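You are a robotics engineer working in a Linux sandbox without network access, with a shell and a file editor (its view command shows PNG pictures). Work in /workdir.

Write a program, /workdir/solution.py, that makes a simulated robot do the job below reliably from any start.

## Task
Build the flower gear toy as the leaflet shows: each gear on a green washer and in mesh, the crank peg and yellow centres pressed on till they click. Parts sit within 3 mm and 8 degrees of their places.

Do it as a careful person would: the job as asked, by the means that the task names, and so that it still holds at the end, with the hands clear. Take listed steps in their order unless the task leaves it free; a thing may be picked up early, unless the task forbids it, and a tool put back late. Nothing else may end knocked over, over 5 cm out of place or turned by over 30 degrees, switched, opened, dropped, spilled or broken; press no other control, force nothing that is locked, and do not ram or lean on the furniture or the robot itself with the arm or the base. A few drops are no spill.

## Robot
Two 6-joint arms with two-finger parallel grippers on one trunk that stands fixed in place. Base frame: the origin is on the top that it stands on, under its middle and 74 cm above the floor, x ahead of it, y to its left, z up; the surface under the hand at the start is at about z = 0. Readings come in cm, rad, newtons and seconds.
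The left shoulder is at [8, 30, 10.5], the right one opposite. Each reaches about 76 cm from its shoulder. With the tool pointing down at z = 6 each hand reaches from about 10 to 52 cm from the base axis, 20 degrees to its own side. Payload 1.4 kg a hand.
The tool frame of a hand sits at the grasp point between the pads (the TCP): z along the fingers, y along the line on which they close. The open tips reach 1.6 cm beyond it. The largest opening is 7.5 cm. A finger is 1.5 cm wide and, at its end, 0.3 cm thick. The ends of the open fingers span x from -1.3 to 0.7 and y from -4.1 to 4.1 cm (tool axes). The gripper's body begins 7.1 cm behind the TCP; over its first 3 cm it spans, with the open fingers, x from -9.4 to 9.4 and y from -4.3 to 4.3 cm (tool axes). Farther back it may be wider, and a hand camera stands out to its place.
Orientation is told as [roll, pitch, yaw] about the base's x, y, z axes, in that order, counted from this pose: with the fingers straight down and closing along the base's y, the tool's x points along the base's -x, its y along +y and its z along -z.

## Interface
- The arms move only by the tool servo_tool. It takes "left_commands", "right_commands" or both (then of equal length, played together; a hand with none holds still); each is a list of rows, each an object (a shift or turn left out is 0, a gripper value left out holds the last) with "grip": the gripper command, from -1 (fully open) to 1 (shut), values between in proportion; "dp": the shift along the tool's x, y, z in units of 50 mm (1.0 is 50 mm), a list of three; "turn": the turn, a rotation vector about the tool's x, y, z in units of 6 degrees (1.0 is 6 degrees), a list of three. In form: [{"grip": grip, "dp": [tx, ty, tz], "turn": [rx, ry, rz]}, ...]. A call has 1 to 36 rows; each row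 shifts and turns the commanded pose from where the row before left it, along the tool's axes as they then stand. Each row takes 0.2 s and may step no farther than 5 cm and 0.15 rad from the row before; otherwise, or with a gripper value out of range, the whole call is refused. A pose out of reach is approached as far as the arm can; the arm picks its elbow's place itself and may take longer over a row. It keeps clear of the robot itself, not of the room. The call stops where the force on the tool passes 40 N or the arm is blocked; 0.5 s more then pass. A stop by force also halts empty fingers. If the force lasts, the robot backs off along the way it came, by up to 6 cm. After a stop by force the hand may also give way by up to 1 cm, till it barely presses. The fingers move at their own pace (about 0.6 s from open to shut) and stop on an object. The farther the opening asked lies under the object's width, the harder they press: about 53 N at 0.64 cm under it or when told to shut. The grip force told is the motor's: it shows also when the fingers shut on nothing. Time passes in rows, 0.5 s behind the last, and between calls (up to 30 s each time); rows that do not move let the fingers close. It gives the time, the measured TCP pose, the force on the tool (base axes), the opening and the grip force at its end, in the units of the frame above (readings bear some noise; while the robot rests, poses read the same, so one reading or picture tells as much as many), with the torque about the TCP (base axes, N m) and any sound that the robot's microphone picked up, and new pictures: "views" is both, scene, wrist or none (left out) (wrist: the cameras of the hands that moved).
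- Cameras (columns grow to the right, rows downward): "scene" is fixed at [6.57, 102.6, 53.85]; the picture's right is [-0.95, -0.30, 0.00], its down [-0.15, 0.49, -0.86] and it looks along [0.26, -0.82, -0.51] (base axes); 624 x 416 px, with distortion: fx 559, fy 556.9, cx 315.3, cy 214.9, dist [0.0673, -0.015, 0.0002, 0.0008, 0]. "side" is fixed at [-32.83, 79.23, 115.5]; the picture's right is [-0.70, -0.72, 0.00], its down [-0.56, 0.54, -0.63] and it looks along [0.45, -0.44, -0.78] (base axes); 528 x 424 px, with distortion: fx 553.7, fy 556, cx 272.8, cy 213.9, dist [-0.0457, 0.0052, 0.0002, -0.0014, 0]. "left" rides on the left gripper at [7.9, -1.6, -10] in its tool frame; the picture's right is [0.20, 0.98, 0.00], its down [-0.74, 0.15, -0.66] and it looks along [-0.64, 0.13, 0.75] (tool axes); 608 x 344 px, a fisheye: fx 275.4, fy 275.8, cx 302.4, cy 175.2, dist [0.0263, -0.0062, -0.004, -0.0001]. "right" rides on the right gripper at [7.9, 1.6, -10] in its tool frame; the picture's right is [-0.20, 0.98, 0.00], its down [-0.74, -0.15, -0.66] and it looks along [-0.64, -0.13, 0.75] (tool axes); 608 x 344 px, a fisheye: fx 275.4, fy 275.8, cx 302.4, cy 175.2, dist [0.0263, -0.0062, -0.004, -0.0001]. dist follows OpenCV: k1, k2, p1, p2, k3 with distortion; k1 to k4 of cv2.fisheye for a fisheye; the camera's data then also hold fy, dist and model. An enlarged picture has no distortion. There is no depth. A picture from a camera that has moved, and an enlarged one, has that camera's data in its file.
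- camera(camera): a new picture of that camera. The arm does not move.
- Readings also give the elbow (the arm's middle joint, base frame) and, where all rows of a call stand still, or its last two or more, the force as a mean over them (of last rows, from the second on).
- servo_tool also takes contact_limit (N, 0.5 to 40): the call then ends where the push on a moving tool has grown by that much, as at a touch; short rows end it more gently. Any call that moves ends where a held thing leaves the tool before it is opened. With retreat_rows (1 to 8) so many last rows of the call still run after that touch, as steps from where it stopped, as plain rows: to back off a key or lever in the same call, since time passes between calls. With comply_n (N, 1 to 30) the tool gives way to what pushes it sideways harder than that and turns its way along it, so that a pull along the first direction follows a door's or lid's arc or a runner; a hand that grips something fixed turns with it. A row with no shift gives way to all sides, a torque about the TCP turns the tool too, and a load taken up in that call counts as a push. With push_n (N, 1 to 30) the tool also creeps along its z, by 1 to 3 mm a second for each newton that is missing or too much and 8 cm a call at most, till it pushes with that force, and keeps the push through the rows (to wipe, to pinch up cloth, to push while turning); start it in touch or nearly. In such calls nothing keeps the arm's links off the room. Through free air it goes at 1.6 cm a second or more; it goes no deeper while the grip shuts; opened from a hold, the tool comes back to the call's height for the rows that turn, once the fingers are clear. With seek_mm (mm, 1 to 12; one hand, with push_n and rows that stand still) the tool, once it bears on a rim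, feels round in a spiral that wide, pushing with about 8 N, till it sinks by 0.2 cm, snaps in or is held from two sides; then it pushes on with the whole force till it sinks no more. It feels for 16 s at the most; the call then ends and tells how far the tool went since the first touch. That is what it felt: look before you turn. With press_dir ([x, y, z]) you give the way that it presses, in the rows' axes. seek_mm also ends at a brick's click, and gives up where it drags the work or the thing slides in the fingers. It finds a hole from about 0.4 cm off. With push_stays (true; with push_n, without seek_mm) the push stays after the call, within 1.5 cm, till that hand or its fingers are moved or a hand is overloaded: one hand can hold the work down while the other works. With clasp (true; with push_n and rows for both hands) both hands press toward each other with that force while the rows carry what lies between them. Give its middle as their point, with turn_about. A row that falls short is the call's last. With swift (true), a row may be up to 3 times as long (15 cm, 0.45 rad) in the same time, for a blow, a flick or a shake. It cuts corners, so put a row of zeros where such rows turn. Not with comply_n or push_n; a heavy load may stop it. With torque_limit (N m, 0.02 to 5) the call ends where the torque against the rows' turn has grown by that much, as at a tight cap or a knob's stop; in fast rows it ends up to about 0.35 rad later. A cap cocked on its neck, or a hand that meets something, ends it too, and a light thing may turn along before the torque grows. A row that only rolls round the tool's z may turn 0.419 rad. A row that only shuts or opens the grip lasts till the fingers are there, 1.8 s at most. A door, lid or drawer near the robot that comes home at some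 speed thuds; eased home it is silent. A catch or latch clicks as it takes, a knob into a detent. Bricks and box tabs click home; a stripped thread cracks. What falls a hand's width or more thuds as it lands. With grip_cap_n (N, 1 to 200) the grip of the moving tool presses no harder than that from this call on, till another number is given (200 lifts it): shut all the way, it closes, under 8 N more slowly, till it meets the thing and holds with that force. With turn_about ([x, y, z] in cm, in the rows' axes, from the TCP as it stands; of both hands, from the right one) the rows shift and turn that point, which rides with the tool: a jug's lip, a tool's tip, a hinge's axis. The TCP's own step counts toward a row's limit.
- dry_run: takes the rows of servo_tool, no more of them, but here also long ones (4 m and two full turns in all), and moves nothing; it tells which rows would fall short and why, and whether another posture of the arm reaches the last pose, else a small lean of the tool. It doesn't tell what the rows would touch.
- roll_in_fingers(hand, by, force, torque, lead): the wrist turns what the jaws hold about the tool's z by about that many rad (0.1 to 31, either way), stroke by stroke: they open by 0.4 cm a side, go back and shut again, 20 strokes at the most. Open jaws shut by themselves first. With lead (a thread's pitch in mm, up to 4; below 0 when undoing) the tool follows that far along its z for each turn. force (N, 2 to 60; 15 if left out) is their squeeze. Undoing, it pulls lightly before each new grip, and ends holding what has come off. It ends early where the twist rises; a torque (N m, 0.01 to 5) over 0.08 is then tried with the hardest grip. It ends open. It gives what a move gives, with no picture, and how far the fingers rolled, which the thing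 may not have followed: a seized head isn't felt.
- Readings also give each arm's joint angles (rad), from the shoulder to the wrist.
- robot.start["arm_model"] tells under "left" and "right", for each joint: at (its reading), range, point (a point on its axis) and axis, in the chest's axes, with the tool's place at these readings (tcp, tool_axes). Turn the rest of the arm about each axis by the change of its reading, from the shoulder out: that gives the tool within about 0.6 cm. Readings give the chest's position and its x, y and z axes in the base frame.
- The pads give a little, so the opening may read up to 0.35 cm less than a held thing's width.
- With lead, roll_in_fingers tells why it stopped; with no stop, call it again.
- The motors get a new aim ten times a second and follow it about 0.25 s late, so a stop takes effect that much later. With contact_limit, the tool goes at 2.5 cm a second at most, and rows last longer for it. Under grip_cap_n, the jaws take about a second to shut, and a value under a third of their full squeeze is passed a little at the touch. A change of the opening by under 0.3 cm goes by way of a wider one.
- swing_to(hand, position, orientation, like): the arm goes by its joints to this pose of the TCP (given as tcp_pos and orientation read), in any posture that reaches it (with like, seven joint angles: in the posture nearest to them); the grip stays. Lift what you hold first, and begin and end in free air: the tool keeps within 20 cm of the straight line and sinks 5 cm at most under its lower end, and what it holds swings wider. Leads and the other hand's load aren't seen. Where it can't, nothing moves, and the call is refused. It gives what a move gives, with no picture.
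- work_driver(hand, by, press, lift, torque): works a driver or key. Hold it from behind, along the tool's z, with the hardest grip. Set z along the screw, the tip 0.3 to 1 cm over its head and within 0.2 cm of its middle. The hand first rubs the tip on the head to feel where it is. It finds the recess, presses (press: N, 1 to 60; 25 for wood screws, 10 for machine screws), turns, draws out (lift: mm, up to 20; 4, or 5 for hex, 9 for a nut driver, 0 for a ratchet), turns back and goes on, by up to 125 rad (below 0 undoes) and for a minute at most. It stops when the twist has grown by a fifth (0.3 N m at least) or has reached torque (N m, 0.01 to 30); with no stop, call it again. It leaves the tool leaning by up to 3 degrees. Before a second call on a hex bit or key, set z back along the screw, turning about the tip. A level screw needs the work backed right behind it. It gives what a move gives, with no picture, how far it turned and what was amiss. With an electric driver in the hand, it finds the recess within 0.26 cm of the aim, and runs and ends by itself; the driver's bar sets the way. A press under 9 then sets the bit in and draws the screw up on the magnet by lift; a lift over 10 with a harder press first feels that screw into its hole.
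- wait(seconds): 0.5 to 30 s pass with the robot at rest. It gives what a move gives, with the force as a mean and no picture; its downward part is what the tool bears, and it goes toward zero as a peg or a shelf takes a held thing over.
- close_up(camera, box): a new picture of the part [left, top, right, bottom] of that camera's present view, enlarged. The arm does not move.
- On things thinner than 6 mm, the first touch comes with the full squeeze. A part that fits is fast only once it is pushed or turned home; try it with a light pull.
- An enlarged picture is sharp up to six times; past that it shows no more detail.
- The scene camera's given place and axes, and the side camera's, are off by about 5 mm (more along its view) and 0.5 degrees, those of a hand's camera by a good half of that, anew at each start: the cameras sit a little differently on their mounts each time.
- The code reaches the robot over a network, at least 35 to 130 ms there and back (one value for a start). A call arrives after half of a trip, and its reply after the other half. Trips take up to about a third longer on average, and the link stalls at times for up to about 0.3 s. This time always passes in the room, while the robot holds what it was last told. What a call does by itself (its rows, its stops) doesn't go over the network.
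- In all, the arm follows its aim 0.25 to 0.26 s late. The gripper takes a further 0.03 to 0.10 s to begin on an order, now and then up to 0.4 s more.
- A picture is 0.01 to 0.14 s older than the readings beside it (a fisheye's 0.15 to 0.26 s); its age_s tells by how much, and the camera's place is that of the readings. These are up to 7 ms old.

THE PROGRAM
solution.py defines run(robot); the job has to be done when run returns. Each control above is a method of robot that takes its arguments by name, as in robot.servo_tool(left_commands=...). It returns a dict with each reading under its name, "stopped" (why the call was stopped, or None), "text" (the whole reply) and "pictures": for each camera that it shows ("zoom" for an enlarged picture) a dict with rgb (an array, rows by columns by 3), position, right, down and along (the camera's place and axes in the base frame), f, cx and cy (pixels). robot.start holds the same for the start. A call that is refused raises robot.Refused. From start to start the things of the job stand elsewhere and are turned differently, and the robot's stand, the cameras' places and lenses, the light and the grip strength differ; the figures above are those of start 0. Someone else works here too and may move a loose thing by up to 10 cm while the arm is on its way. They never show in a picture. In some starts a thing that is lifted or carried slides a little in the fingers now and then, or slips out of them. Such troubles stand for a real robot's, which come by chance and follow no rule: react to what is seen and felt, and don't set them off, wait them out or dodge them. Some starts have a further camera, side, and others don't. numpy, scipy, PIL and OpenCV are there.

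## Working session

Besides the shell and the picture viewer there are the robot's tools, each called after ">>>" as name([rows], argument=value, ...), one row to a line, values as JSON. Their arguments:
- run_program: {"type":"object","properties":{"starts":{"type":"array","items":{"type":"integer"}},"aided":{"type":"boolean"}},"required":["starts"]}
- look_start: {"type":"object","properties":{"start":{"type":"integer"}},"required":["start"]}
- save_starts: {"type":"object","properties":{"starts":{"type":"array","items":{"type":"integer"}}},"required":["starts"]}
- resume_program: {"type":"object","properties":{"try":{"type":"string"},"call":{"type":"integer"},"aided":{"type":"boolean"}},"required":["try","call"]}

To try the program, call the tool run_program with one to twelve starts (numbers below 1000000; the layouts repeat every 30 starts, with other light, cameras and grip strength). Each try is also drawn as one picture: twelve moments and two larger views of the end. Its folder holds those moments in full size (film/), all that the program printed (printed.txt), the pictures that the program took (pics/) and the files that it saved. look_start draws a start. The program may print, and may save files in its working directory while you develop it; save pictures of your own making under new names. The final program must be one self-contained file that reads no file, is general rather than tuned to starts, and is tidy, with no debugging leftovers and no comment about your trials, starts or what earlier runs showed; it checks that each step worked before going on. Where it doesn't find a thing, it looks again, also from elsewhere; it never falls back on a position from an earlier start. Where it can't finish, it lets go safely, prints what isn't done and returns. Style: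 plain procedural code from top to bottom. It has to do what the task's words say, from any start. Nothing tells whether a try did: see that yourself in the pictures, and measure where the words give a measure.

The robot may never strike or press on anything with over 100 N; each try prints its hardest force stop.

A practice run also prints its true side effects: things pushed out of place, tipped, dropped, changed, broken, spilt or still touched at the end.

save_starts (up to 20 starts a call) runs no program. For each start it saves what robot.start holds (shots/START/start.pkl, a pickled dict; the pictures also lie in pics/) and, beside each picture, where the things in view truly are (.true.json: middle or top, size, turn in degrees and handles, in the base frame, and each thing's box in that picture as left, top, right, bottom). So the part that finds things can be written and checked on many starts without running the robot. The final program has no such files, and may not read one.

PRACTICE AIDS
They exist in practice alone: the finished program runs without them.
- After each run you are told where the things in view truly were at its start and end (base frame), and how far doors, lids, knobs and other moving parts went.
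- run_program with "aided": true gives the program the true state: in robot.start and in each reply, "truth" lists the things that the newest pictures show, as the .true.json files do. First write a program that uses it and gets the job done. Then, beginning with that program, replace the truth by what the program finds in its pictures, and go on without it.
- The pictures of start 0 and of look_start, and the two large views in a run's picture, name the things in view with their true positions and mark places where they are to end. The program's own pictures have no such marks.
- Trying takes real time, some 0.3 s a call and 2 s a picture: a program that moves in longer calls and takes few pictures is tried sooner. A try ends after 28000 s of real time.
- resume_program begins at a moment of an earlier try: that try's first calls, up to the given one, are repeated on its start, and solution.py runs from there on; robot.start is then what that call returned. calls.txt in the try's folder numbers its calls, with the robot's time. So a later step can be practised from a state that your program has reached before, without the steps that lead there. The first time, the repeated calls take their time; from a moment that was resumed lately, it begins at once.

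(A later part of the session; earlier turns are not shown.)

```bash
cd /workdir; ls -la --time-style=full-iso runs/020*/{solution.py,printed.txt} | awk '{print $7,$9}'; cat runs/020_start5/log.txt
```

```text
21:22:54.580323708 runs/020_start0/printed.txt
21:22:53.124675414 runs/020_start0/solution.py
21:22:33.578436392 runs/020_start10/printed.txt
21:22:32.200474226 runs/020_start10/solution.py
21:22:32.640619816 runs/020_start13/printed.txt
21:22:31.248935403 runs/020_start13/solution.py
21:23:17.365851360 runs/020_start17/printed.txt
21:23:15.928635508 runs/020_start17/solution.py
21:23:17.415299262 runs/020_start19/printed.txt
21:23:16.010023524 runs/020_start19/solution.py
21:23:15.588547389 runs/020_start20/printed.txt
21:23:14.196493043 runs/020_start20/solution.py
21:22:54.435903192 runs/020_start24/printed.txt
21:22:53.001548289 runs/020_start24/solution.py
21:22:52.169893539 runs/020_start26/printed.txt
21:22:50.759472606 runs/020_start26/solution.py
21:23:17.360547450 runs/020_start27/printed.txt
21:23:16.031482309 runs/020_start27/solution.py
21:22:52.977074562 runs/020_start29/printed.txt
21:22:51.528233989 runs/020_start29/solution.py
21:22:34.008625068 runs/020_start5/printed.txt
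21:22:32.652479105 runs/020_start5/solution.py
21:22:32.730030252 runs/020_start7/printed.txt
21:22:31.320003130 runs/020_start7/solution.py
      . 3s l lag [-10 -12   4  17  11  -2] w 7.01 F [2. 0. 1.]  {"left joints allow a turn about the tool's z of": [2.094, -2.094]}
      . 6s l lag [ 6 -6  3 12  0 10] w 3.02 F [ 2. -0.  1.]  {"left joints allow a turn about the tool's z of": [3.491, -0.873]}
      . 12s l lag [-7  3  0 -9 -5 -9] w 0.22 F [-1.  2. -2.]  {"left joints allow a turn about the tool's z of": [1.571, -2.793]}
      . 15s l lag [  7 -10  10 -11  -5   8] w 0.22 F [3. 0. 2.]  {"left joints allow a turn about the tool's z of": [2.269, -2.094]}
      . 18s r lag [  9 -15  15  -5 -11  -4] w 7.00 F [1. 0. 1.]  {"right joints allow a turn about the tool's z of": [2.094, -2.094]}
      . 22s r lag [ -6 -10  10   8  -6  -7] w 2.98 F [2. 0. 1.]  {"right joints allow a turn about the tool's z of": [0.873, -3.491]}
      . 27s r lag [  4  12 -21  -4  -2   4] w 0.39 F [-1. -1. -1.]  {"right joints allow a turn about the tool's z of": [2.793, -1.571]}
      . 30s r lag [ -4 -15  19 -12   2  -4] w 0.39 F [3. 1. 1.]  {"right joints allow a turn about the tool's z of": [2.094, -2.269]}
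```

```bash
cd /workdir; ls; ls src tmp old; cat src/a_head.py src/b_geom.py
```

```text
__pycache__
old
pics
runs
shots
solution.py
src
start0
tmp
old:
src1

src:
a_head.py
b_geom.py
c_vision.py
d_arm.py
e_sight.py

tmp:
a.png
b.png
base.py
col.py
dbg.py
err.pkl
err.py
err2.py
fing.py
fing2.py
geo.py
geo2.py
geo3.py
kin.py
lay.png
lay.py
lays.py
mk.sh
mont.py
orc.py
reach.py
rect.py
s0.png
s1.png
shape.pkl
shape.py
shape2.py
sheet.py
t1.py
t2.py
t3.py
t4.py
t5.py
tr.py
vis0.py
x1.py
x2.py
x3.py
x4.py
"""Build the flower gear toy as its leaflet shows.

Lengths are in cm, angles in rad, poses are 4 x 4 matrices. The hand frame has its origin between the
fingertips, z up along the fingers, y along the closing line and x away from the hand's camera.
"""
from types import SimpleNamespace

import cv2
import numpy as np
from scipy.spatial.transform import Rotation

# The toy. The board's frame lies on the table under its middle, with the green strip towards -y.
BOARD_HALF = (13.0, 6.6)
BOARD_TOP = 2.36
AXLES = np.array([[-8.011, -0.488], [-3.703, 2.204], [-0.094, -0.616], [3.611, 2.076], [8.011, -0.464]])
AXLE_SHOULDER = BOARD_TOP + 2.8
AXLE_TOP = BOARD_TOP + 3.44
GEARS = ('red', 'blue', 'pink', 'orange', 'purple')
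TEETH = {'red': 12, 'blue': 8, 'pink': 10, 'orange': 8, 'purple': 12}
WASHER, CENTRE, PEG = 'green', 'yellow', 'teal'
HEIGHT = {WASHER: 0.9, CENTRE: 1.2, PEG: 3.4, **dict.fromkeys(GEARS, 1.9)}
RADIUS = {WASHER: 1.75, CENTRE: 1.0, PEG: 0.7, **{gear: n / 4 + 0.39 for gear, n in TEETH.items()}}
FOLDS = {WASHER: 5, CENTRE: 0, PEG: 0, **TEETH}
DISC = 0.8
STUD = (1.9, 0.25, 0.7)

# Colours once the table's wood is balanced to WOOD: hue, its spread in degrees, least saturation.
WOOD = np.array([180.0, 143.0, 92.0])
HUES = {'red': (4, 9, 0.5), 'orange': (21, 8, 0.62), 'yellow': (50, 9, 0.5), 'green': (107, 27, 0.28),
        'teal': (160, 26, 0.2), 'blue': (224, 20, 0.28), 'purple': (274, 24, 0.22), 'pink': (342, 13, 0.28)}

# The robot.
HANDS = ('left', 'right')
JOINTS = [0, 1, 3, 4, 5, 6]
FLIP = np.diag([-1.0, 1.0, -1.0, 1.0])
FRICTION_LAG = np.array([4.0, 13.0, 7.5, 9.5, 7.0, 7.0]) / 1000
PLAY_WIDTH = np.array([3.3, 1.5, 1.5, 1.5, 1.5, 1.5]) / 1000
WIDEST = 7.5
TIP_CORNER = (-0.7, 0.16, -1.6)
TIP_MIDDLE = np.array([0.0, 0.0, -1.6])

# Hand poses as heading towards the middle, reach, height of the tips, turn towards the middle and lean.
PARKED = (-0.3, 21, 12, 0.0, 0.1)
SURVEY = [(0.25, 22, 14, 0.0, 0.05), (0.2, 23, 14, -1.3, 0.0), (0.7, 25, 14, 0.6, 0.0)]

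# The estimator's state: the board, the part in view, the part in the hand, and five terms for each joint.
BOARD, PART, HELD = slice(0, 3), slice(3, 9), slice(9, 15)
OFFSET, DRIFT, SAG, PLAY, MOUNT = (slice(i, i + 6) for i in range(0, 30, 6))
DRIFT_SIZE = np.array([1.2, 1.0, 1.5, 2.0, 2.0, 2.0]) / 1000


# ---------------------------------------------------------------- geometry

def frame(rotation=np.eye(3), position=(0, 0, 0)):
    pose = np.zeros(np.shape(rotation)[:-2] + (4, 4))
    pose[..., :3, :3], pose[..., :3, 3], pose[..., 3, 3] = rotation, position, 1
    return pose


def spin(axis, angle):
    """Rotation matrices about the x, y or z axis (0, 1 or 2)."""
    i, j = (axis + 1) % 3, (axis + 2) % 3
    matrix = np.zeros(np.shape(angle) + (3, 3))
    matrix[..., axis, axis] = 1
    matrix[..., i, i] = matrix[..., j, j] = np.cos(angle)
    matrix[..., j, i], matrix[..., i, j] = np.sin(angle), -np.sin(angle)
    return matrix


def flat(x, y, z=0.0, yaw=0.0):
    return frame(spin(2, yaw), (x, y, z))


def lifted(pose, height):
    return flat(0, 0, height) @ pose


def inverse(pose):
    return frame(pose[:3, :3].T, -pose[:3, :3].T @ pose[:3, 3])


def moved(pose, points):
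    return np.asarray(points) @ pose[:3, :3].T + pose[:3, 3]


def twist(six):
    return frame(cv2.Rodrigues(np.array(six[3:], float))[0], six[:3])


def untwist(pose):
    return np.r_[pose[:3, 3], Rotation.from_matrix(pose[:3, :3]).as_rotvec()]


def yaw_of(pose):
    return np.arctan2(pose[1, 0], pose[0, 0])


def tilt_of(pose):
    return np.arccos(np.clip(pose[2, 2], -1, 1))


def wrapped(angle, period=2 * np.pi):
    return (angle + period / 2) % period - period / 2


def apart(a, b):
    return np.hypot(a[0] - b[0], a[1] - b[1])


def slopes(function, at, step=1e-5):
    """The Jacobian of a function, by differences."""
    value = function(at)
    return np.array([(function(at + step * unit) - value) / step for unit in np.eye(len(at))]).T


def ring(rx, ry, z, x=0.0, y=0.0, yaw=0.0, count=32):
    angle = np.arange(count) * 2 * np.pi / count
    return np.c_[rx * np.cos(angle) + x, ry * np.sin(angle) + y, np.full(count, z)] @ spin(2, yaw).T


def rounded_box(half, radius, z, y=0.0):
    angle = np.concatenate([np.linspace(k, k + 1, 9) for k in range(4)]) * np.pi / 2
    corner = np.repeat([[1, 1], [-1, 1], [-1, -1], [1, -1]], 9, axis=0) * (np.array(half) - radius)
    return np.c_[corner + radius * np.c_[np.cos(angle), np.sin(angle)] + [0, y], np.full(36, z)]


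def lathe(profile, rx=0.0, ry=0.0, **place):
    """A convex solid from (radius, height) pairs; rx and ry stretch it into an oval."""
    return np.vstack([ring(rx + r, ry + r, z, **place) for r, z in profile])


def shape_of(kind):
    """A thing as a list of convex solids: (colour, layer, corner points)."""
    if kind == 'board':
        strip = [rounded_box((5.985, 0.486), 0.02, z, -5.505) for z in (BOARD_TOP, BOARD_TOP + 0.2)]
        return [('white', 0, rounded_box(BOARD_HALF, 1.63, BOARD_TOP - 0.12)), ('green', 1, np.vstack(strip))]
    if kind == CENTRE:
        solids = [lathe([(0.835, 0), (1, 0.165), (1, 1.005), (0.853, 1.2)], count=64)]
    elif kind == PEG:
        solids = [lathe([(0.58, 0), (0.7, 0.12), (0.7, 3.28), (0.6, 3.38)], count=48)]
    elif kind == WASHER:
        petal = [(-0.2, 0), (0, 0.2), (0, 0.758), (-0.036, 0.836), (-0.119, 0.87)]
        solids = [lathe([(0.8, 0), (0.8, 0.8)])]
        solids += [lathe(petal, 0.7, 0.669, x=1.042, yaw=k * 2 * np.pi / 5, count=24) for k in range(5)]
    else:
        n = TEETH[kind]
        tooth = [(-0.08, 0), (0, 0.08), (0, DISC - 0.05), (-0.05, DISC)]
        solids = [lathe([(n / 4 - 0.59, 0), (n / 4 - 0.59, DISC)], count=48), lathe([(1, DISC), (1, 1.9)], count=48)]
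        solids += [lathe(tooth, 0.71, 0.329, x=RADIUS[kind] - 0.71, yaw=k * 2 * np.pi / n, count=20) for k in range(n)]
    return [(kind, 0, solid) for solid in solids]
```

```bash
cd /workdir; cat src/c_vision.py
```

```text
# ---------------------------------------------------------------- pictures

def camera_pose(picture):
    u, _, v = np.linalg.svd(np.c_[picture['right'], picture['down'], picture['along']])
    return frame(u @ v, picture['position'])


def pixels(picture, points):
    """Where points, given in the camera's frame, show in the picture."""
    x, y, z = np.moveaxis(points, -1, 0)
    k = picture.get('dist', np.zeros(5))
    if picture.get('model') == 'fisheye':
        r = np.maximum(np.hypot(x, y), 1e-9)
        angle = np.arctan2(r, z)
        square = np.minimum(angle ** 2, 1.7)
        scale = angle * (1 + square * (k[0] + square * (k[1] + square * (k[2] + square * k[3])))) / r
        a, b = x * scale, y * scale
    else:
        a, b = x / np.maximum(z, 1e-3), y / np.maximum(z, 1e-3)
        square = np.minimum(a * a + b * b, 1.0)
        scale = 1 + square * (k[0] + square * (k[1] + square * k[4]))
        a, b = a * scale, b * scale
    return np.stack([picture['f'] * a + picture['cx'], picture.get('fy', picture['f']) * b + picture['cy']], -1)


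def in_picture(picture, spots, margin=4):
    height, width = picture['rgb'].shape[:2]
    x, y = spots[..., 0], spots[..., 1]
    inside = (x > margin) & (x < width - 1 - margin) & (y > margin) & (y < height - 1 - margin)
    if picture.get('model') == 'fisheye':
        inside &= np.hypot(x - picture['cx'], y - picture['cy']) < 0.485 * width - margin
    return inside


def hsv_of(rgb):
    flat_rgb = np.clip(rgb, 0, None).astype(np.float32).reshape(1, -1, 3) / 255
    return cv2.cvtColor(flat_rgb, cv2.COLOR_RGB2HSV).reshape(rgb.shape)


def looks(colour, hsv):
    hue, saturation, value = np.moveaxis(hsv, -1, 0)
    if colour == 'white':
        return (saturation < 0.27) & (value > 0.4)
    if colour == 'dark':
        return (saturation < 0.3) & (value < 0.36) | (value < 0.08)
    if colour == 'wood':
        return (np.abs(hue - 34) < 7) & (saturation > 0.3) & (saturation < 0.68) & (value > 0.2)
    middle, spread, least = HUES[colour]
    return (np.abs(wrapped(hue - middle, 360)) < spread) & (saturation > least) & (value > 0.1)


def colour_gain(picture):
    """The gains that bring the table's wood to its usual colour."""
    hue, saturation, value = np.moveaxis(hsv_of(picture['rgb']), -1, 0)
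    wood = (hue > 18) & (hue < 52) & (saturation > 0.28) & (saturation < 0.75) & (value > 0.3)
    return WOOD / np.median(picture['rgb'][wood], axis=0) if wood.mean() > 0.05 else np.ones(3)


def balanced(picture, gain=None):
    gain = colour_gain(picture) if gain is None else gain
    return {**picture, 'image': (picture['rgb'] * gain).astype(np.float32), 'gain': gain}


def sampled(picture, points):
    """The colours (HSV) at a grid of points in the camera's frame; black where they are out of view."""
    spots = pixels(picture, points)
    colours = cv2.remap(picture['image'], spots.astype(np.float32), None, cv2.INTER_LINEAR)
    return hsv_of(colours * (in_picture(picture, spots, 1) & (points[..., 2] > 0))[..., None])


def grid(xs, ys, z):
    return np.stack([*np.meshgrid(xs, ys), np.full((len(ys), len(xs)), z)], -1)


def shadow_of(corners, eye, z=0.0):
    return eye[:2] + (corners[:, :2] - eye[:2]) * ((eye[2] - z) / (eye[2] - corners[:, 2]))[:, None]


def locate(picture, shape, pose, slack, turns, cell=0.05):
    """Slide and turn a part's silhouette over the picture near a pose: the best pose and its score, up to 1."""
    corners = np.vstack([solid[2] for solid in shape])
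    eye, level = inverse(pose)[:3, 3], np.median(corners[:, 2])
    half = int((np.abs(shadow_of(corners, eye, level)).max() + 0.7) / cell)
    steps = np.arange(-half - int(slack / cell), half + int(slack / cell) + 1) * cell
    hsv = sampled(picture, moved(pose, grid(steps, steps, level)))
    evidence = np.where(looks(shape[0][0], hsv), 1, np.where(looks('dark', hsv), 0, -1)).astype(np.float32)
    best = (-1, pose)
    for turn in turns:
        mask = np.zeros((2 * half + 1,) * 2, np.uint8)
        for _, _, solid in shape:
            shadow = shadow_of(solid @ spin(2, turn).T, eye, level) / cell + half
            cv2.fillConvexPoly(mask, cv2.convexHull(np.round(shadow * 16).astype(np.int32)), 1, shift=4)
        rim = cv2.getStructuringElement(cv2.MORPH_ELLIPSE, (2 * int(0.4 / cell) + 1,) * 2)
        template = 2.0 * mask - cv2.dilate(mask, rim) - 0.8 * cv2.erode(mask, rim)
        scores = cv2.matchTemplate(evidence, (template / np.abs(template).sum()).astype(np.float32), cv2.TM_CCORR)
        _, score, _, spot = cv2.minMaxLoc(scores)
        if score > best[0]:
            best = (score, pose @ flat(*(np.array(spot) - int(slack / cell)) * cell, 0, turn))
    return best[1], best[0]


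def outline(shape, eye, step):
    """Points on a shape's silhouette as seen from eye: positions, tangents and colours."""
    hulls, samples = [], []
    for index, (_, _, corners) in enumerate(shape):
        shadow = shadow_of(corners, eye)
        first = cv2.convexHull(shadow.astype(np.float32), returnPoints=False)[:, 0]
        second = np.roll(first, -1)
        side = shadow[second] - shadow[first]
        length = np.maximum(np.linalg.norm(side, axis=1), 1e-9)
        normal = np.c_[side[:, 1], -side[:, 0]] / length[:, None]
        hulls.append((normal, (normal * shadow[first]).sum(1)))
        walked = np.r_[0, np.cumsum(length)]
        stops = np.arange(step / 2, walked[-1], step)
        edge = np.searchsorted(walked, stops) - 1
        share = ((stops - walked[edge]) / length[edge])[:, None]
        along = corners[second[edge]] - corners[first[edge]]
        samples.append(np.c_[corners[first[edge]] + along * share, along,
                             shadow[first[edge]] + side[edge] * share, np.full(len(edge), index)])
    samples = np.vstack(samples)
    owner = samples[:, 8].astype(int)
    layer = np.array([solid[1] for solid in shape])[owner]
    free = np.ones(len(samples), bool)
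    for index, (normal, bound) in enumerate(hulls):
        covered = (samples[:, 6:8] @ normal.T - bound).max(1) < 0.03
        free &= ~(covered & (owner != index) & (shape[index][1] >= layer))
    return samples[free, :3], samples[free, 3:6], np.array([solid[0] for solid in shape])[owner[free]]


def edges(picture, pose, points, tangents, colours, reach):
    """Search across a predicted outline for the thing's edge: found or not, where, and the normals."""
    spot = pixels(picture, moved(pose, points))
    along = pixels(picture, moved(pose, points + tangents * 1e-3)) - spot
    along /= np.maximum(np.linalg.norm(along, axis=1), 1e-12)[:, None]
    normal = np.c_[-along[:, 1], along[:, 0]]
    offset = np.arange(-reach - 4, reach + 4.01, 0.5)
    line = spot[:, None] + normal[:, None] * offset[None, :, None]
    profile = sum(cv2.remap(picture['image'], (line + k * along[:, None]).astype(np.float32), None, cv2.INTER_CUBIC)
                  for k in (-1, 0, 1)) / 3
    change = np.roll(profile, -1, 1) - np.roll(profile, 1, 1)
    behind = np.roll(profile, -6, 1)
    brighter = (change * behind).sum(2) / np.maximum(np.linalg.norm(behind, axis=2), 1)
    shadow_proof = np.where(colours == 'white', 0.0, 0.96)[:, None]
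    strength = np.sqrt(np.maximum((change ** 2).sum(2) - shadow_proof * brighter ** 2, 0))
    hsv = hsv_of(profile)
    fitting = np.zeros(strength.shape, bool)
    for colour in set(colours):
        rows = colours == colour
        like = looks(colour, hsv[rows])
        ends = ~np.roll(like, -5, 1) | (colour == 'white') & (brighter[rows] < -15)
        fitting[rows] = np.roll(like, 5, 1) & ends
    dark = looks('dark', hsv)
    fitting &= ~np.roll(dark, -5, 1) & ~np.roll(dark, -7, 1) & (np.abs(offset) <= reach)
    fitting &= (strength >= np.roll(strength, 1, 1)) & (strength > np.roll(strength, -1, 1))
    score = np.where(fitting, strength * np.exp(-0.5 * (offset / reach) ** 2), 0)
    row, best = np.arange(len(spot)), np.clip(score.argmax(1), 1, len(offset) - 2)
    before, peak, after = (strength[row, best + k] for k in (-1, 0, 1))
    shift = offset[best] + np.clip(0.25 * (before - after) / np.minimum(before - 2 * peak + after, -1e-6), -1, 1)
    return (score[row, best] > 2.5) & in_picture(picture, spot), spot + normal * shift[:, None], normal


def fit(picture, shape, guess, doubt, start=None, reach=None):
    """Fit a shape's pose (in the camera's frame) to its edges, given a guess and that guess's covariance."""
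    pose = guess if start is None else start
    scale = picture['f'] / np.linalg.norm(pose[:3, 3])
    size = max(np.abs(solid[2]).max() for solid in shape)
    if reach is None:
        reach = 2.5 * np.sqrt(np.trace(doubt[:3, :3]) + size ** 2 * np.trace(doubt[3:, 3:]) / 2)
    widest = np.clip(reach * scale, 6, 36)
    trust, knowledge = np.linalg.inv(doubt), np.zeros((6, 6))
    result = SimpleNamespace(pose=pose, doubt=doubt, length=0.0, share=0.0)
    step = max(2.5 / scale, size / 60)
    for search in [*np.geomspace(widest, 3, 2 + int(np.log2(widest / 3) * 1.5)), 3]:
        if inverse(pose)[2, 3] < 4:
            return result
        points, tangents, colours = outline(shape, inverse(pose)[:3, 3], step)
        found, target, normal = edges(picture, pose, points, tangents, colours, search)
        if found.sum() < 12:
            return result

        def misses(six):
            return ((pixels(picture, moved(pose @ twist(six), points[found])) - target[found]) * normal[found]).sum(1)

        for _ in range(3):
            miss, jacobian = misses(np.zeros(6)), slopes(misses, np.zeros(6))
            noise = max(1.5 * np.median(np.abs(miss)), 0.2)
            weight = 1 / (1 + (miss / noise / 2) ** 2) ** 2 / noise ** 2 / 6
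            knowledge = jacobian.T @ (jacobian * weight[:, None])
            pull = jacobian.T @ (weight * miss) + trust @ untwist(inverse(guess) @ pose)
            pose = pose @ twist(-np.linalg.solve(knowledge + trust, pull))
    close = np.abs(miss) < max(0.7, 0.025 * scale)
    return SimpleNamespace(pose=pose, doubt=np.linalg.inv(knowledge + trust), length=close.sum() * step,
                           share=close.sum() / len(points), noise=noise)
```

```bash
cd /workdir; cat src/d_arm.py; cat src/e_sight.py; cat tmp/dbg.py tmp/mk.sh
```

```text
# ---------------------------------------------------------------- the arms

def arm_of(start, hand, terms):
    """An arm's dimensions. In its plane a point is the complex number height + i * reach."""
    model = start['arm_model'][hand]
    sign = np.sign(model['axis'][0][2])

    def angles(reading):
        return (np.array(reading)[JOINTS] - [0, 0, 0, 0, np.pi / 2, 0]) * [sign, 1, 1, 1, -sign, -sign]

    arm = SimpleNamespace(name=hand, side=-sign, terms=terms, way=np.zeros(6), held=None, in_step=False)
    q = angles(model['at'])
    arm.low, arm.high = np.sort([angles(ends) for ends in np.array(model['range']).T], axis=0)
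    points = np.array(model['point'])[JOINTS] + start['chest position']
    axes = FLIP[:3, :3] @ model['tool_axes']
    pivot = points[5] + axes[2] * ((points[4] - points[5]) @ axes[2])
    arm.base = np.r_[points[0, :2], 0]
    arm.tool = axes @ (np.array(model['tcp']) + start['chest position'] - pivot)
    chain = (np.vstack([points[1:4], pivot]) - arm.base) @ spin(2, q[0])
    chain = chain[:, 2] + 1j * chain[:, 0]
    arm.links = np.r_[chain[0], np.diff(chain) * np.exp(-1j * np.cumsum(q[1:4]))]
    arm.q = arm.aim = backward(arm, read_pose(start, hand))
    arm.lag = np.array([-FRICTION_LAG, FRICTION_LAG])
    arm.mount = inverse(read_pose(start, hand)) @ camera_pose(start['pictures'][hand])
    return arm


def read_pose(reply, hand):
    return frame(Rotation.from_euler('xyz', reply[hand + '_orientation']).as_matrix(), reply[hand + '_tcp_pos'])


def skeleton(arm, q):
    """Shoulder, elbow, wrist and the hand's pivot."""
    pitch = np.concatenate([np.zeros_like(q[..., :1]), np.cumsum(q[..., 1:4], -1)], -1)
    chain = np.cumsum(arm.links * np.exp(1j * pitch), -1)
    return arm.base + np.stack([chain.imag * np.cos(q[..., :1]), chain.imag * np.sin(q[..., :1]), chain.real], -1)


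def forward(arm, q):
    rotation = spin(2, q[..., 0]) @ spin(1, q[..., 1:4].sum(-1) - np.pi) @ spin(0, q[..., 4]) @ spin(2, q[..., 5])
    return frame(rotation, skeleton(arm, q)[..., 3, :] + rotation @ arm.tool)


def backward(arm, pose):
    """The joint angles for a hand pose; beyond the arm's reach the elbow is stretched."""
    pivot = pose[..., :3, 3] - pose[..., :3, :3] @ arm.tool - arm.base
    heading = np.arctan2(pivot[..., 1], pivot[..., 0])
    local = spin(2, -heading) @ pose[..., :3, :3]
    pitch = np.arctan2(local[..., 0, 2], local[..., 2, 2]) + np.pi
    shoulder, upper, fore, last = arm.links
    span = pivot[..., 2] + 1j * np.hypot(pivot[..., 0], pivot[..., 1]) - shoulder - last * np.exp(1j * pitch)
    cosine = (np.abs(span) ** 2 - abs(upper) ** 2 - abs(fore) ** 2) / (2 * abs(upper) * abs(fore))
    elbow = np.arccos(np.clip(cosine, -1, 1)) + np.angle(upper / fore)
    lift = np.angle(span / (upper + fore * np.exp(1j * elbow)))
    return np.stack([heading, lift, elbow, pitch - lift - elbow, -np.arcsin(np.clip(local[..., 1, 2], -1, 1)),
                     np.arctan2(local[..., 1, 0], local[..., 1, 1])], -1)


def hand_at(point, yaw, lean):
    """The hand with its fingertips at a point, leaning towards its camera's side."""
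    return frame(spin(2, yaw) @ spin(1, -np.asarray(lean)), point) @ frame(position=-TIP_MIDDLE)


def stance(arm, heading, reach, height, turn, lean):
    heading, turn = -arm.side * heading, -arm.side * turn
    return hand_at(arm.base + [reach * np.cos(heading), reach * np.sin(heading), height], heading + turn, lean)


# ---------------------------------------------------------------- the estimator

def begin(robot):
    job = SimpleNamespace(robot=robot, state=np.zeros(75), part=np.eye(4), grip=np.eye(4), sounds=[])
    job.arms = [arm_of(robot.start, hand, slice(15 + 30 * i, 45 + 30 * i)) for i, hand in enumerate(HANDS)]
    spread = np.r_[[0.05] * 6, DRIFT_SIZE, [0.01] * 6, [0.002] * 6, [0.4] * 3, [0.006] * 3]
    job.doubt = np.diag(np.r_[[1.0] * 15, spread, spread] ** 2)
    for arm in job.arms:
        job.state[arm.terms][PLAY] = -PLAY_WIDTH * [1, 0.3, 0.3, 0.7, 0.7, 0.5]
    job.shapes = {kind: shape_of(kind) for kind in ('board', *HEIGHT)}
    take(job, robot.start)
    return job


def bend(arm, state, q, way):
    """How far the links stand from what the motors read: offsets, sag under weight and play."""
    terms = state[arm.terms]
    pitch = np.r_[0, np.cumsum(q[1:4])]
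    reach = (arm.links * np.exp(1j * pitch)).imag
    lever = np.cumsum(reach[::-1])[::-1] - arm.tool[2] * np.sin(pitch[3])
    load = np.r_[0, lever[1:], -arm.tool[2] * np.sin(q[4]), 0] / 30
    return terms[OFFSET] + terms[DRIFT] + terms[SAG] * load + terms[PLAY] * way


def true_angles(job, arm):
    return arm.q + bend(arm, job.state, arm.q, arm.way)


def pose_of(job, what, arm=None, state=None):
    """The estimated pose of the board, a part on the table or the board, or an arm's hand, eye or held part."""
    state = job.state if state is None else state
    if what == 'board':
        return flat(*state[BOARD][:2], 0, state[BOARD][2])
    if what in ('loose', 'mounted'):
        return (np.eye(4) if what == 'loose' else pose_of(job, 'board', arm, state)) @ job.part @ twist(state[PART])
    hand = forward(arm, arm.q + bend(arm, state, arm.q, arm.way))
    if what == 'eye':
        return hand @ arm.mount @ twist(state[arm.terms][MOUNT])
    return hand @ job.grip @ twist(state[HELD]) if what == 'held' else hand


def seen(job, what, arm, state=None):
    """A pose in the frame of an arm's camera."""
    return inverse(pose_of(job, 'eye', arm, state)) @ pose_of(job, what, arm, state)


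def forget(job, slot, value, spread):
    job.state[slot] = value
    job.doubt[slot, :] = job.doubt[:, slot] = 0
    job.doubt[slot, slot] = np.diag(np.square(spread))


def correct(job, misses, noise):
    """An iterated Kalman step that drives misses(state), whose covariance is noise, towards zero."""
    state = job.state
    for _ in range(3):
        jacobian = slopes(misses, state)
        gain = job.doubt @ jacobian.T @ np.linalg.inv(jacobian @ job.doubt @ jacobian.T + noise)
        before, state = state, job.state - gain @ (misses(state) + jacobian @ (job.state - state))
        if np.abs(jacobian @ (state - before)).max() < 0.1 and np.abs(state - before)[15:].max() < 0.01:
            break
    keep = np.eye(len(state)) - gain @ jacobian
    job.state, job.doubt = state, keep @ job.doubt @ keep.T + gain @ noise @ gain.T


def expected(job, what, arm):
    """The pose in which a hand's camera should see a thing, and its covariance."""
    guess = seen(job, what, arm)
    jacobian = slopes(lambda state: untwist(inverse(guess) @ seen(job, what, arm, state)), job.state)
    return guess, jacobian @ job.doubt @ jacobian.T + np.eye(6) * 1e-8


def absorb(job, what, arm, guess, doubt, found, floor):
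    """Take a fit that was made with (guess, doubt) as its prior into the state."""
    noise = np.linalg.inv(np.linalg.inv(found.doubt) - np.linalg.inv(doubt) + np.eye(6) * 1e-3)
    beyond = noise @ np.linalg.solve(doubt, untwist(inverse(guess) @ found.pose))
    correct(job, lambda state: untwist(inverse(found.pose) @ seen(job, what, arm, state)) - beyond, noise + floor)


# ---------------------------------------------------------------- motion

def take(job, reply):
    """Take in a reply's readings. The drift of an arm's joints is forgotten as they move."""
    job.reply = reply
    job.sounds += [sound for sound in ('pop', 'snap', 'click') if sound in str(reply.get('heard'))]
    for arm in job.arms:
        q = backward(arm, read_pose(reply, arm.name))
        change = q - arm.q
        arm.q, arm.way = q, np.clip(arm.way + change / PLAY_WIDTH, -1, 1)
        arm.opening = reply[arm.name + '_grip_width']
        if np.abs(change).max() > 1e-3:
            drift = np.arange(len(job.state))[arm.terms][DRIFT]
            kept = 0.9 * np.exp(-np.abs(change).max() / 0.3)
            job.state[drift] *= kept
            job.doubt[drift, :] *= kept
            job.doubt[:, drift] *= kept
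            job.doubt[drift, drift] += (1 - kept ** 2) * DRIFT_SIZE ** 2
        if arm.name in reply.get('pictures', {}):
            arm.picture = balanced(reply['pictures'][arm.name])


def aim_for(job, arm, true, way):
    """The joint aim that brings the links to true angles when each joint arrives turning the given way."""
    reading = true - bend(arm, job.state, true - bend(arm, job.state, true, way), way)
    return reading + np.abs(way) * np.where(way > 0, arm.lag[1], arm.lag[0])


def row_between(start, end):
    step = untwist(inverse(start @ FLIP) @ end @ FLIP)
    return {'dp': (step[:3] / 5).tolist(), 'turn': (np.degrees(step[3:]) / 6).tolist()}


def steer(job, arm, aims, pace=3.0, rest=0, opening=None, look=False, **options):
    """Go through joint aims, pace cm a row at most. Returns False if the move was stopped."""
    poses = [forward(arm, arm.aim)]
    for start, end in zip([arm.aim, *aims], aims):
        step = untwist(inverse(forward(arm, start)) @ forward(arm, end))
        count = int(np.ceil(max(np.linalg.norm(step[:3]) / pace, np.linalg.norm(step[3:]) / 0.125, 0.5)))
        while True:
            between = forward(arm, np.linspace(start, end, count + 1))
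            steps = np.array([untwist(inverse(a) @ b) for a, b in zip(between, between[1:])]).reshape(-1, 2, 3)
            if (np.linalg.norm(steps, axis=2) < [4.9, 0.145]).all():
                break
            count += 1
        poses += list(between[1:])
    poses += poses[-1:] * (rest + 2 * look)
    rows = [row_between(a, b) for a, b in zip(poses, poses[1:])]
    if opening is not None:
        rows[0]['grip'] = float(np.clip(1 - 2 * opening / WIDEST, -1, 1))
    for first in range(0, len(rows), 36):
        views = 'wrist' if look and first + 36 >= len(rows) else 'none'
        take(job, job.robot.servo_tool(**{arm.name + '_commands': rows[first:first + 36]}, views=views, **options))
        trace('call', job, arm, aims[-1] if aims else arm.aim)
        if job.reply['stopped']:
            arm.aim, arm.in_step = arm.q, False
            return False
    arm.aim = aims[-1] if aims else arm.aim
    return True


def follow(job, arm, path, **options):
    """Go through true joint angles."""
    ways = np.clip(np.diff([true_angles(job, arm), *path], axis=0) / 0.004, -1, 1)
    return steer(job, arm, [aim_for(job, arm, true, way) for true, way in zip(path, ways)], **options)


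def line(job, arm, pose):
    """True joint angles along the straight line from the hand to a pose."""
    hand = pose_of(job, 'hand', arm)
    step = untwist(inverse(hand) @ pose)
    count = 1 + int(np.linalg.norm(step[:3]) / 1.5 + np.linalg.norm(step[3:]) / 0.12)
    return [backward(arm, hand @ twist(step * (k + 1) / count)) for k in range(count)]


def sinking(arm, pose):
    """The way each joint turns as the hand sinks to a pose."""
    return np.where(backward(arm, pose) - backward(arm, lifted(pose, 1)) < -1e-3, -1, 1)


def settle(job, arm, pose, **options):
    """Come down to a pose so that every joint arrives from a known side, and learn how far each one lags."""
    way = sinking(arm, pose)
    before = aim_for(job, arm, backward(arm, lifted(pose, 0.3)) - way * 0.006, -way)
    aim = aim_for(job, arm, backward(arm, pose), way)
    if not steer(job, arm, [before, before, (before + 2 * aim) / 3, aim], **{'rest': 1, **options}):
        return False
    arm.way, sides = way.astype(float), ((way + 1) // 2, range(6))
    if np.abs(aim - arm.q - arm.lag[sides]).max() < 0.014:
        arm.lag[sides] += 0.25 * (aim - arm.q - arm.lag[sides])
    return True


def sink(job, arm, pose, pace=0.4):
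    """Go on straight down from a pose that the hand has settled at."""
    aims = [aim_for(job, arm, true, sinking(arm, pose)) for true in line(job, arm, pose)[-1:]]
    return steer(job, arm, aims, pace=pace, rest=2)


def get_in_step(job, arm):
    """Set the commanded pose anew, since rows only add to it. The hand has to be in free air."""
    pose = forward(arm, arm.aim)
    take(job, job.robot.swing_to(hand=arm.name, position=pose[:3, 3].tolist(),
                                 orientation=Rotation.from_matrix(pose[:3, :3]).as_euler('xyz').tolist()))
    arm.in_step = True


def close_up(job, arm, point, half):
    """An enlarged picture round a point, given in the camera's frame, at least half cm to each side."""
    height, width = arm.picture['rgb'].shape[:2]
    size = int(np.clip(half * arm.picture['f'] / np.linalg.norm(point), 52, height // 2))
    x, y = np.clip(pixels(arm.picture, point), size, [width - size, height - size]).astype(int).tolist()
    reply = job.robot.close_up(camera=arm.name, box=[x - size, y - size, x + size, y + size])
    return balanced(reply['pictures']['zoom'], arm.picture['gain'])


# ---------------------------------------------------------------- measuring with the hand cameras

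def sight(job, arm, picture, kind, slot, least):
    """Fit the board or a part lying on the table, and learn from it if enough of its edge is found."""
    guess, doubt = expected(job, arm, slot)
    found = fit(picture, job.shapes[kind], guess, doubt * 2)
    trace('sight', kind, picture, found, guess)
    if found.length < least:
        return False
    floor = [0.01] * 3 + [0.0005] * 3 if kind == 'board' else [0.02, 0.02, 0.04, 0.015, 0.015, 0.005]
    absorb(job, arm, slot, guess, doubt * 2, found, floor)
    return True


def see_board(job, arm):
    job.doubt[BOARD, BOARD] += np.diag([0.02, 0.02, 0.001]) ** 2
    return sight(job, arm, arm.picture, 'board', BOARD, 18)


def see_fingertips(job, arm):
    """Learn how the camera sits on the hand from where the two fingertips show."""
    corners = np.array([[TIP_CORNER[0], side * (arm.opening / 2 + TIP_CORNER[1]), TIP_CORNER[2]] for side in (1, -1)])
    picture = close_up(job, arm, moved(inverse(mount_pose(job, arm)), corners.mean(0)), arm.opening / 2 + 1.5)

    def tips(state):
        return pixels(picture, moved(inverse(mount_pose(job, arm, state)), corners))

    dark = looks('dark', hsv_of(cv2.GaussianBlur(picture['image'], (0, 0), 0.8))).astype(np.uint8)
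    dark = cv2.morphologyEx(dark, cv2.MORPH_OPEN, np.ones((3, 3)))
    span = int(picture['f'] / 14)
    spots = []
    for x, y in tips(job.state).astype(int):
        left, top = max(x - span, 0), max(y - span, 0)
        window = dark[top:y + 2 * span, left:x + span]
        labels = cv2.connectedComponents(window)[1]
        if not labels[-1].any():
            return False
        rows, columns = np.nonzero(labels == np.bincount(labels[-1][labels[-1] > 0]).argmax())
        if rows.min() == 0 or (rows < rows.min() + span / 4).sum() > span ** 2 / 10:
            return False
        spots.append([left + columns[rows < rows.min() + span / 11].mean(), top + rows.min()])
    trace('tips', picture, np.array(spots), tips(job.state))
    correct(job, lambda state: (tips(state) - spots).ravel(), np.eye(4) * (span * 0.025) ** 2)
    return True


import pickle, os
np.set_printoptions(precision=2, suppress=True, linewidth=200)
TRACE = []
DRAW = [True]
def trace(tag, *a):
    n = len(TRACE)
    if tag == 'call':
        job, arm, aim = a; r = job.reply; h = arm.name
        print('      . %.0fs %s lag %s w %.2f F %s' % (r['time_s'], h[0], ((aim - arm.q) * 1e3).round().astype(int), arm.opening, np.round(r.get(h + '_mean force', r[h + '_wrist_force']), 0)), r['stopped'] or '', {k: v for k, v in r.items() if not k.startswith(('left_', 'right_', 'chest')) and k not in ('truth', 'pictures', 'text', 'time_s', 'stopped')} or '')
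    elif tag == 'sight':
        kind, picture, found, guess = a
        d = untwist(inverse(guess) @ found.pose)
        print('  #%d sight %s len %.1f share %.2f noise %.2f d' % (n, kind, found.length, found.share, getattr(found, 'noise', 0)), d[:3] * 10, np.degrees(d[3:]))
        TRACE.append((tag, kind, {k: v for k, v in picture.items() if k != 'image'}, found.pose, guess, found.length, found.share))
    elif tag == 'tips':
        picture, spots, pred = a
        print('  #%d tips' % n, (spots - pred).ravel())
        TRACE.append((tag, {k: v for k, v in picture.items() if k != 'image'}, spots, pred))
    else:
        print('  ', tag, *a)
def dump():
    pickle.dump(TRACE, open('trace.pkl', 'wb'))
def say(job, arm, tag):
    r = job.reply; h = arm.name
    extra = {k: v for k, v in r.items() if not k.startswith(('left', 'right', 'chest')) and k not in ('truth', 'pictures', 'text', 'time_s', 'stopped')}
    print(tag, r['time_s'], 'w', r[h + '_grip_width'], 'F', r.get(h + '_mean force', r[h + '_wrist_force']), r['stopped'] or '', extra or '')
_log = open('log.txt', 'w')
_print = print
def print(*a):
    _print(*a, file=_log, flush=True)
    if str(a[0]).startswith(('Not done', 'Done', '!!')): _print(*a)
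#!/bin/bash
# usage: mk.sh experiment.py
cd /workdir; cat src/[a-e]_*.py tmp/dbg.py "$@" > solution.py; python3 -m py_compile solution.py
```

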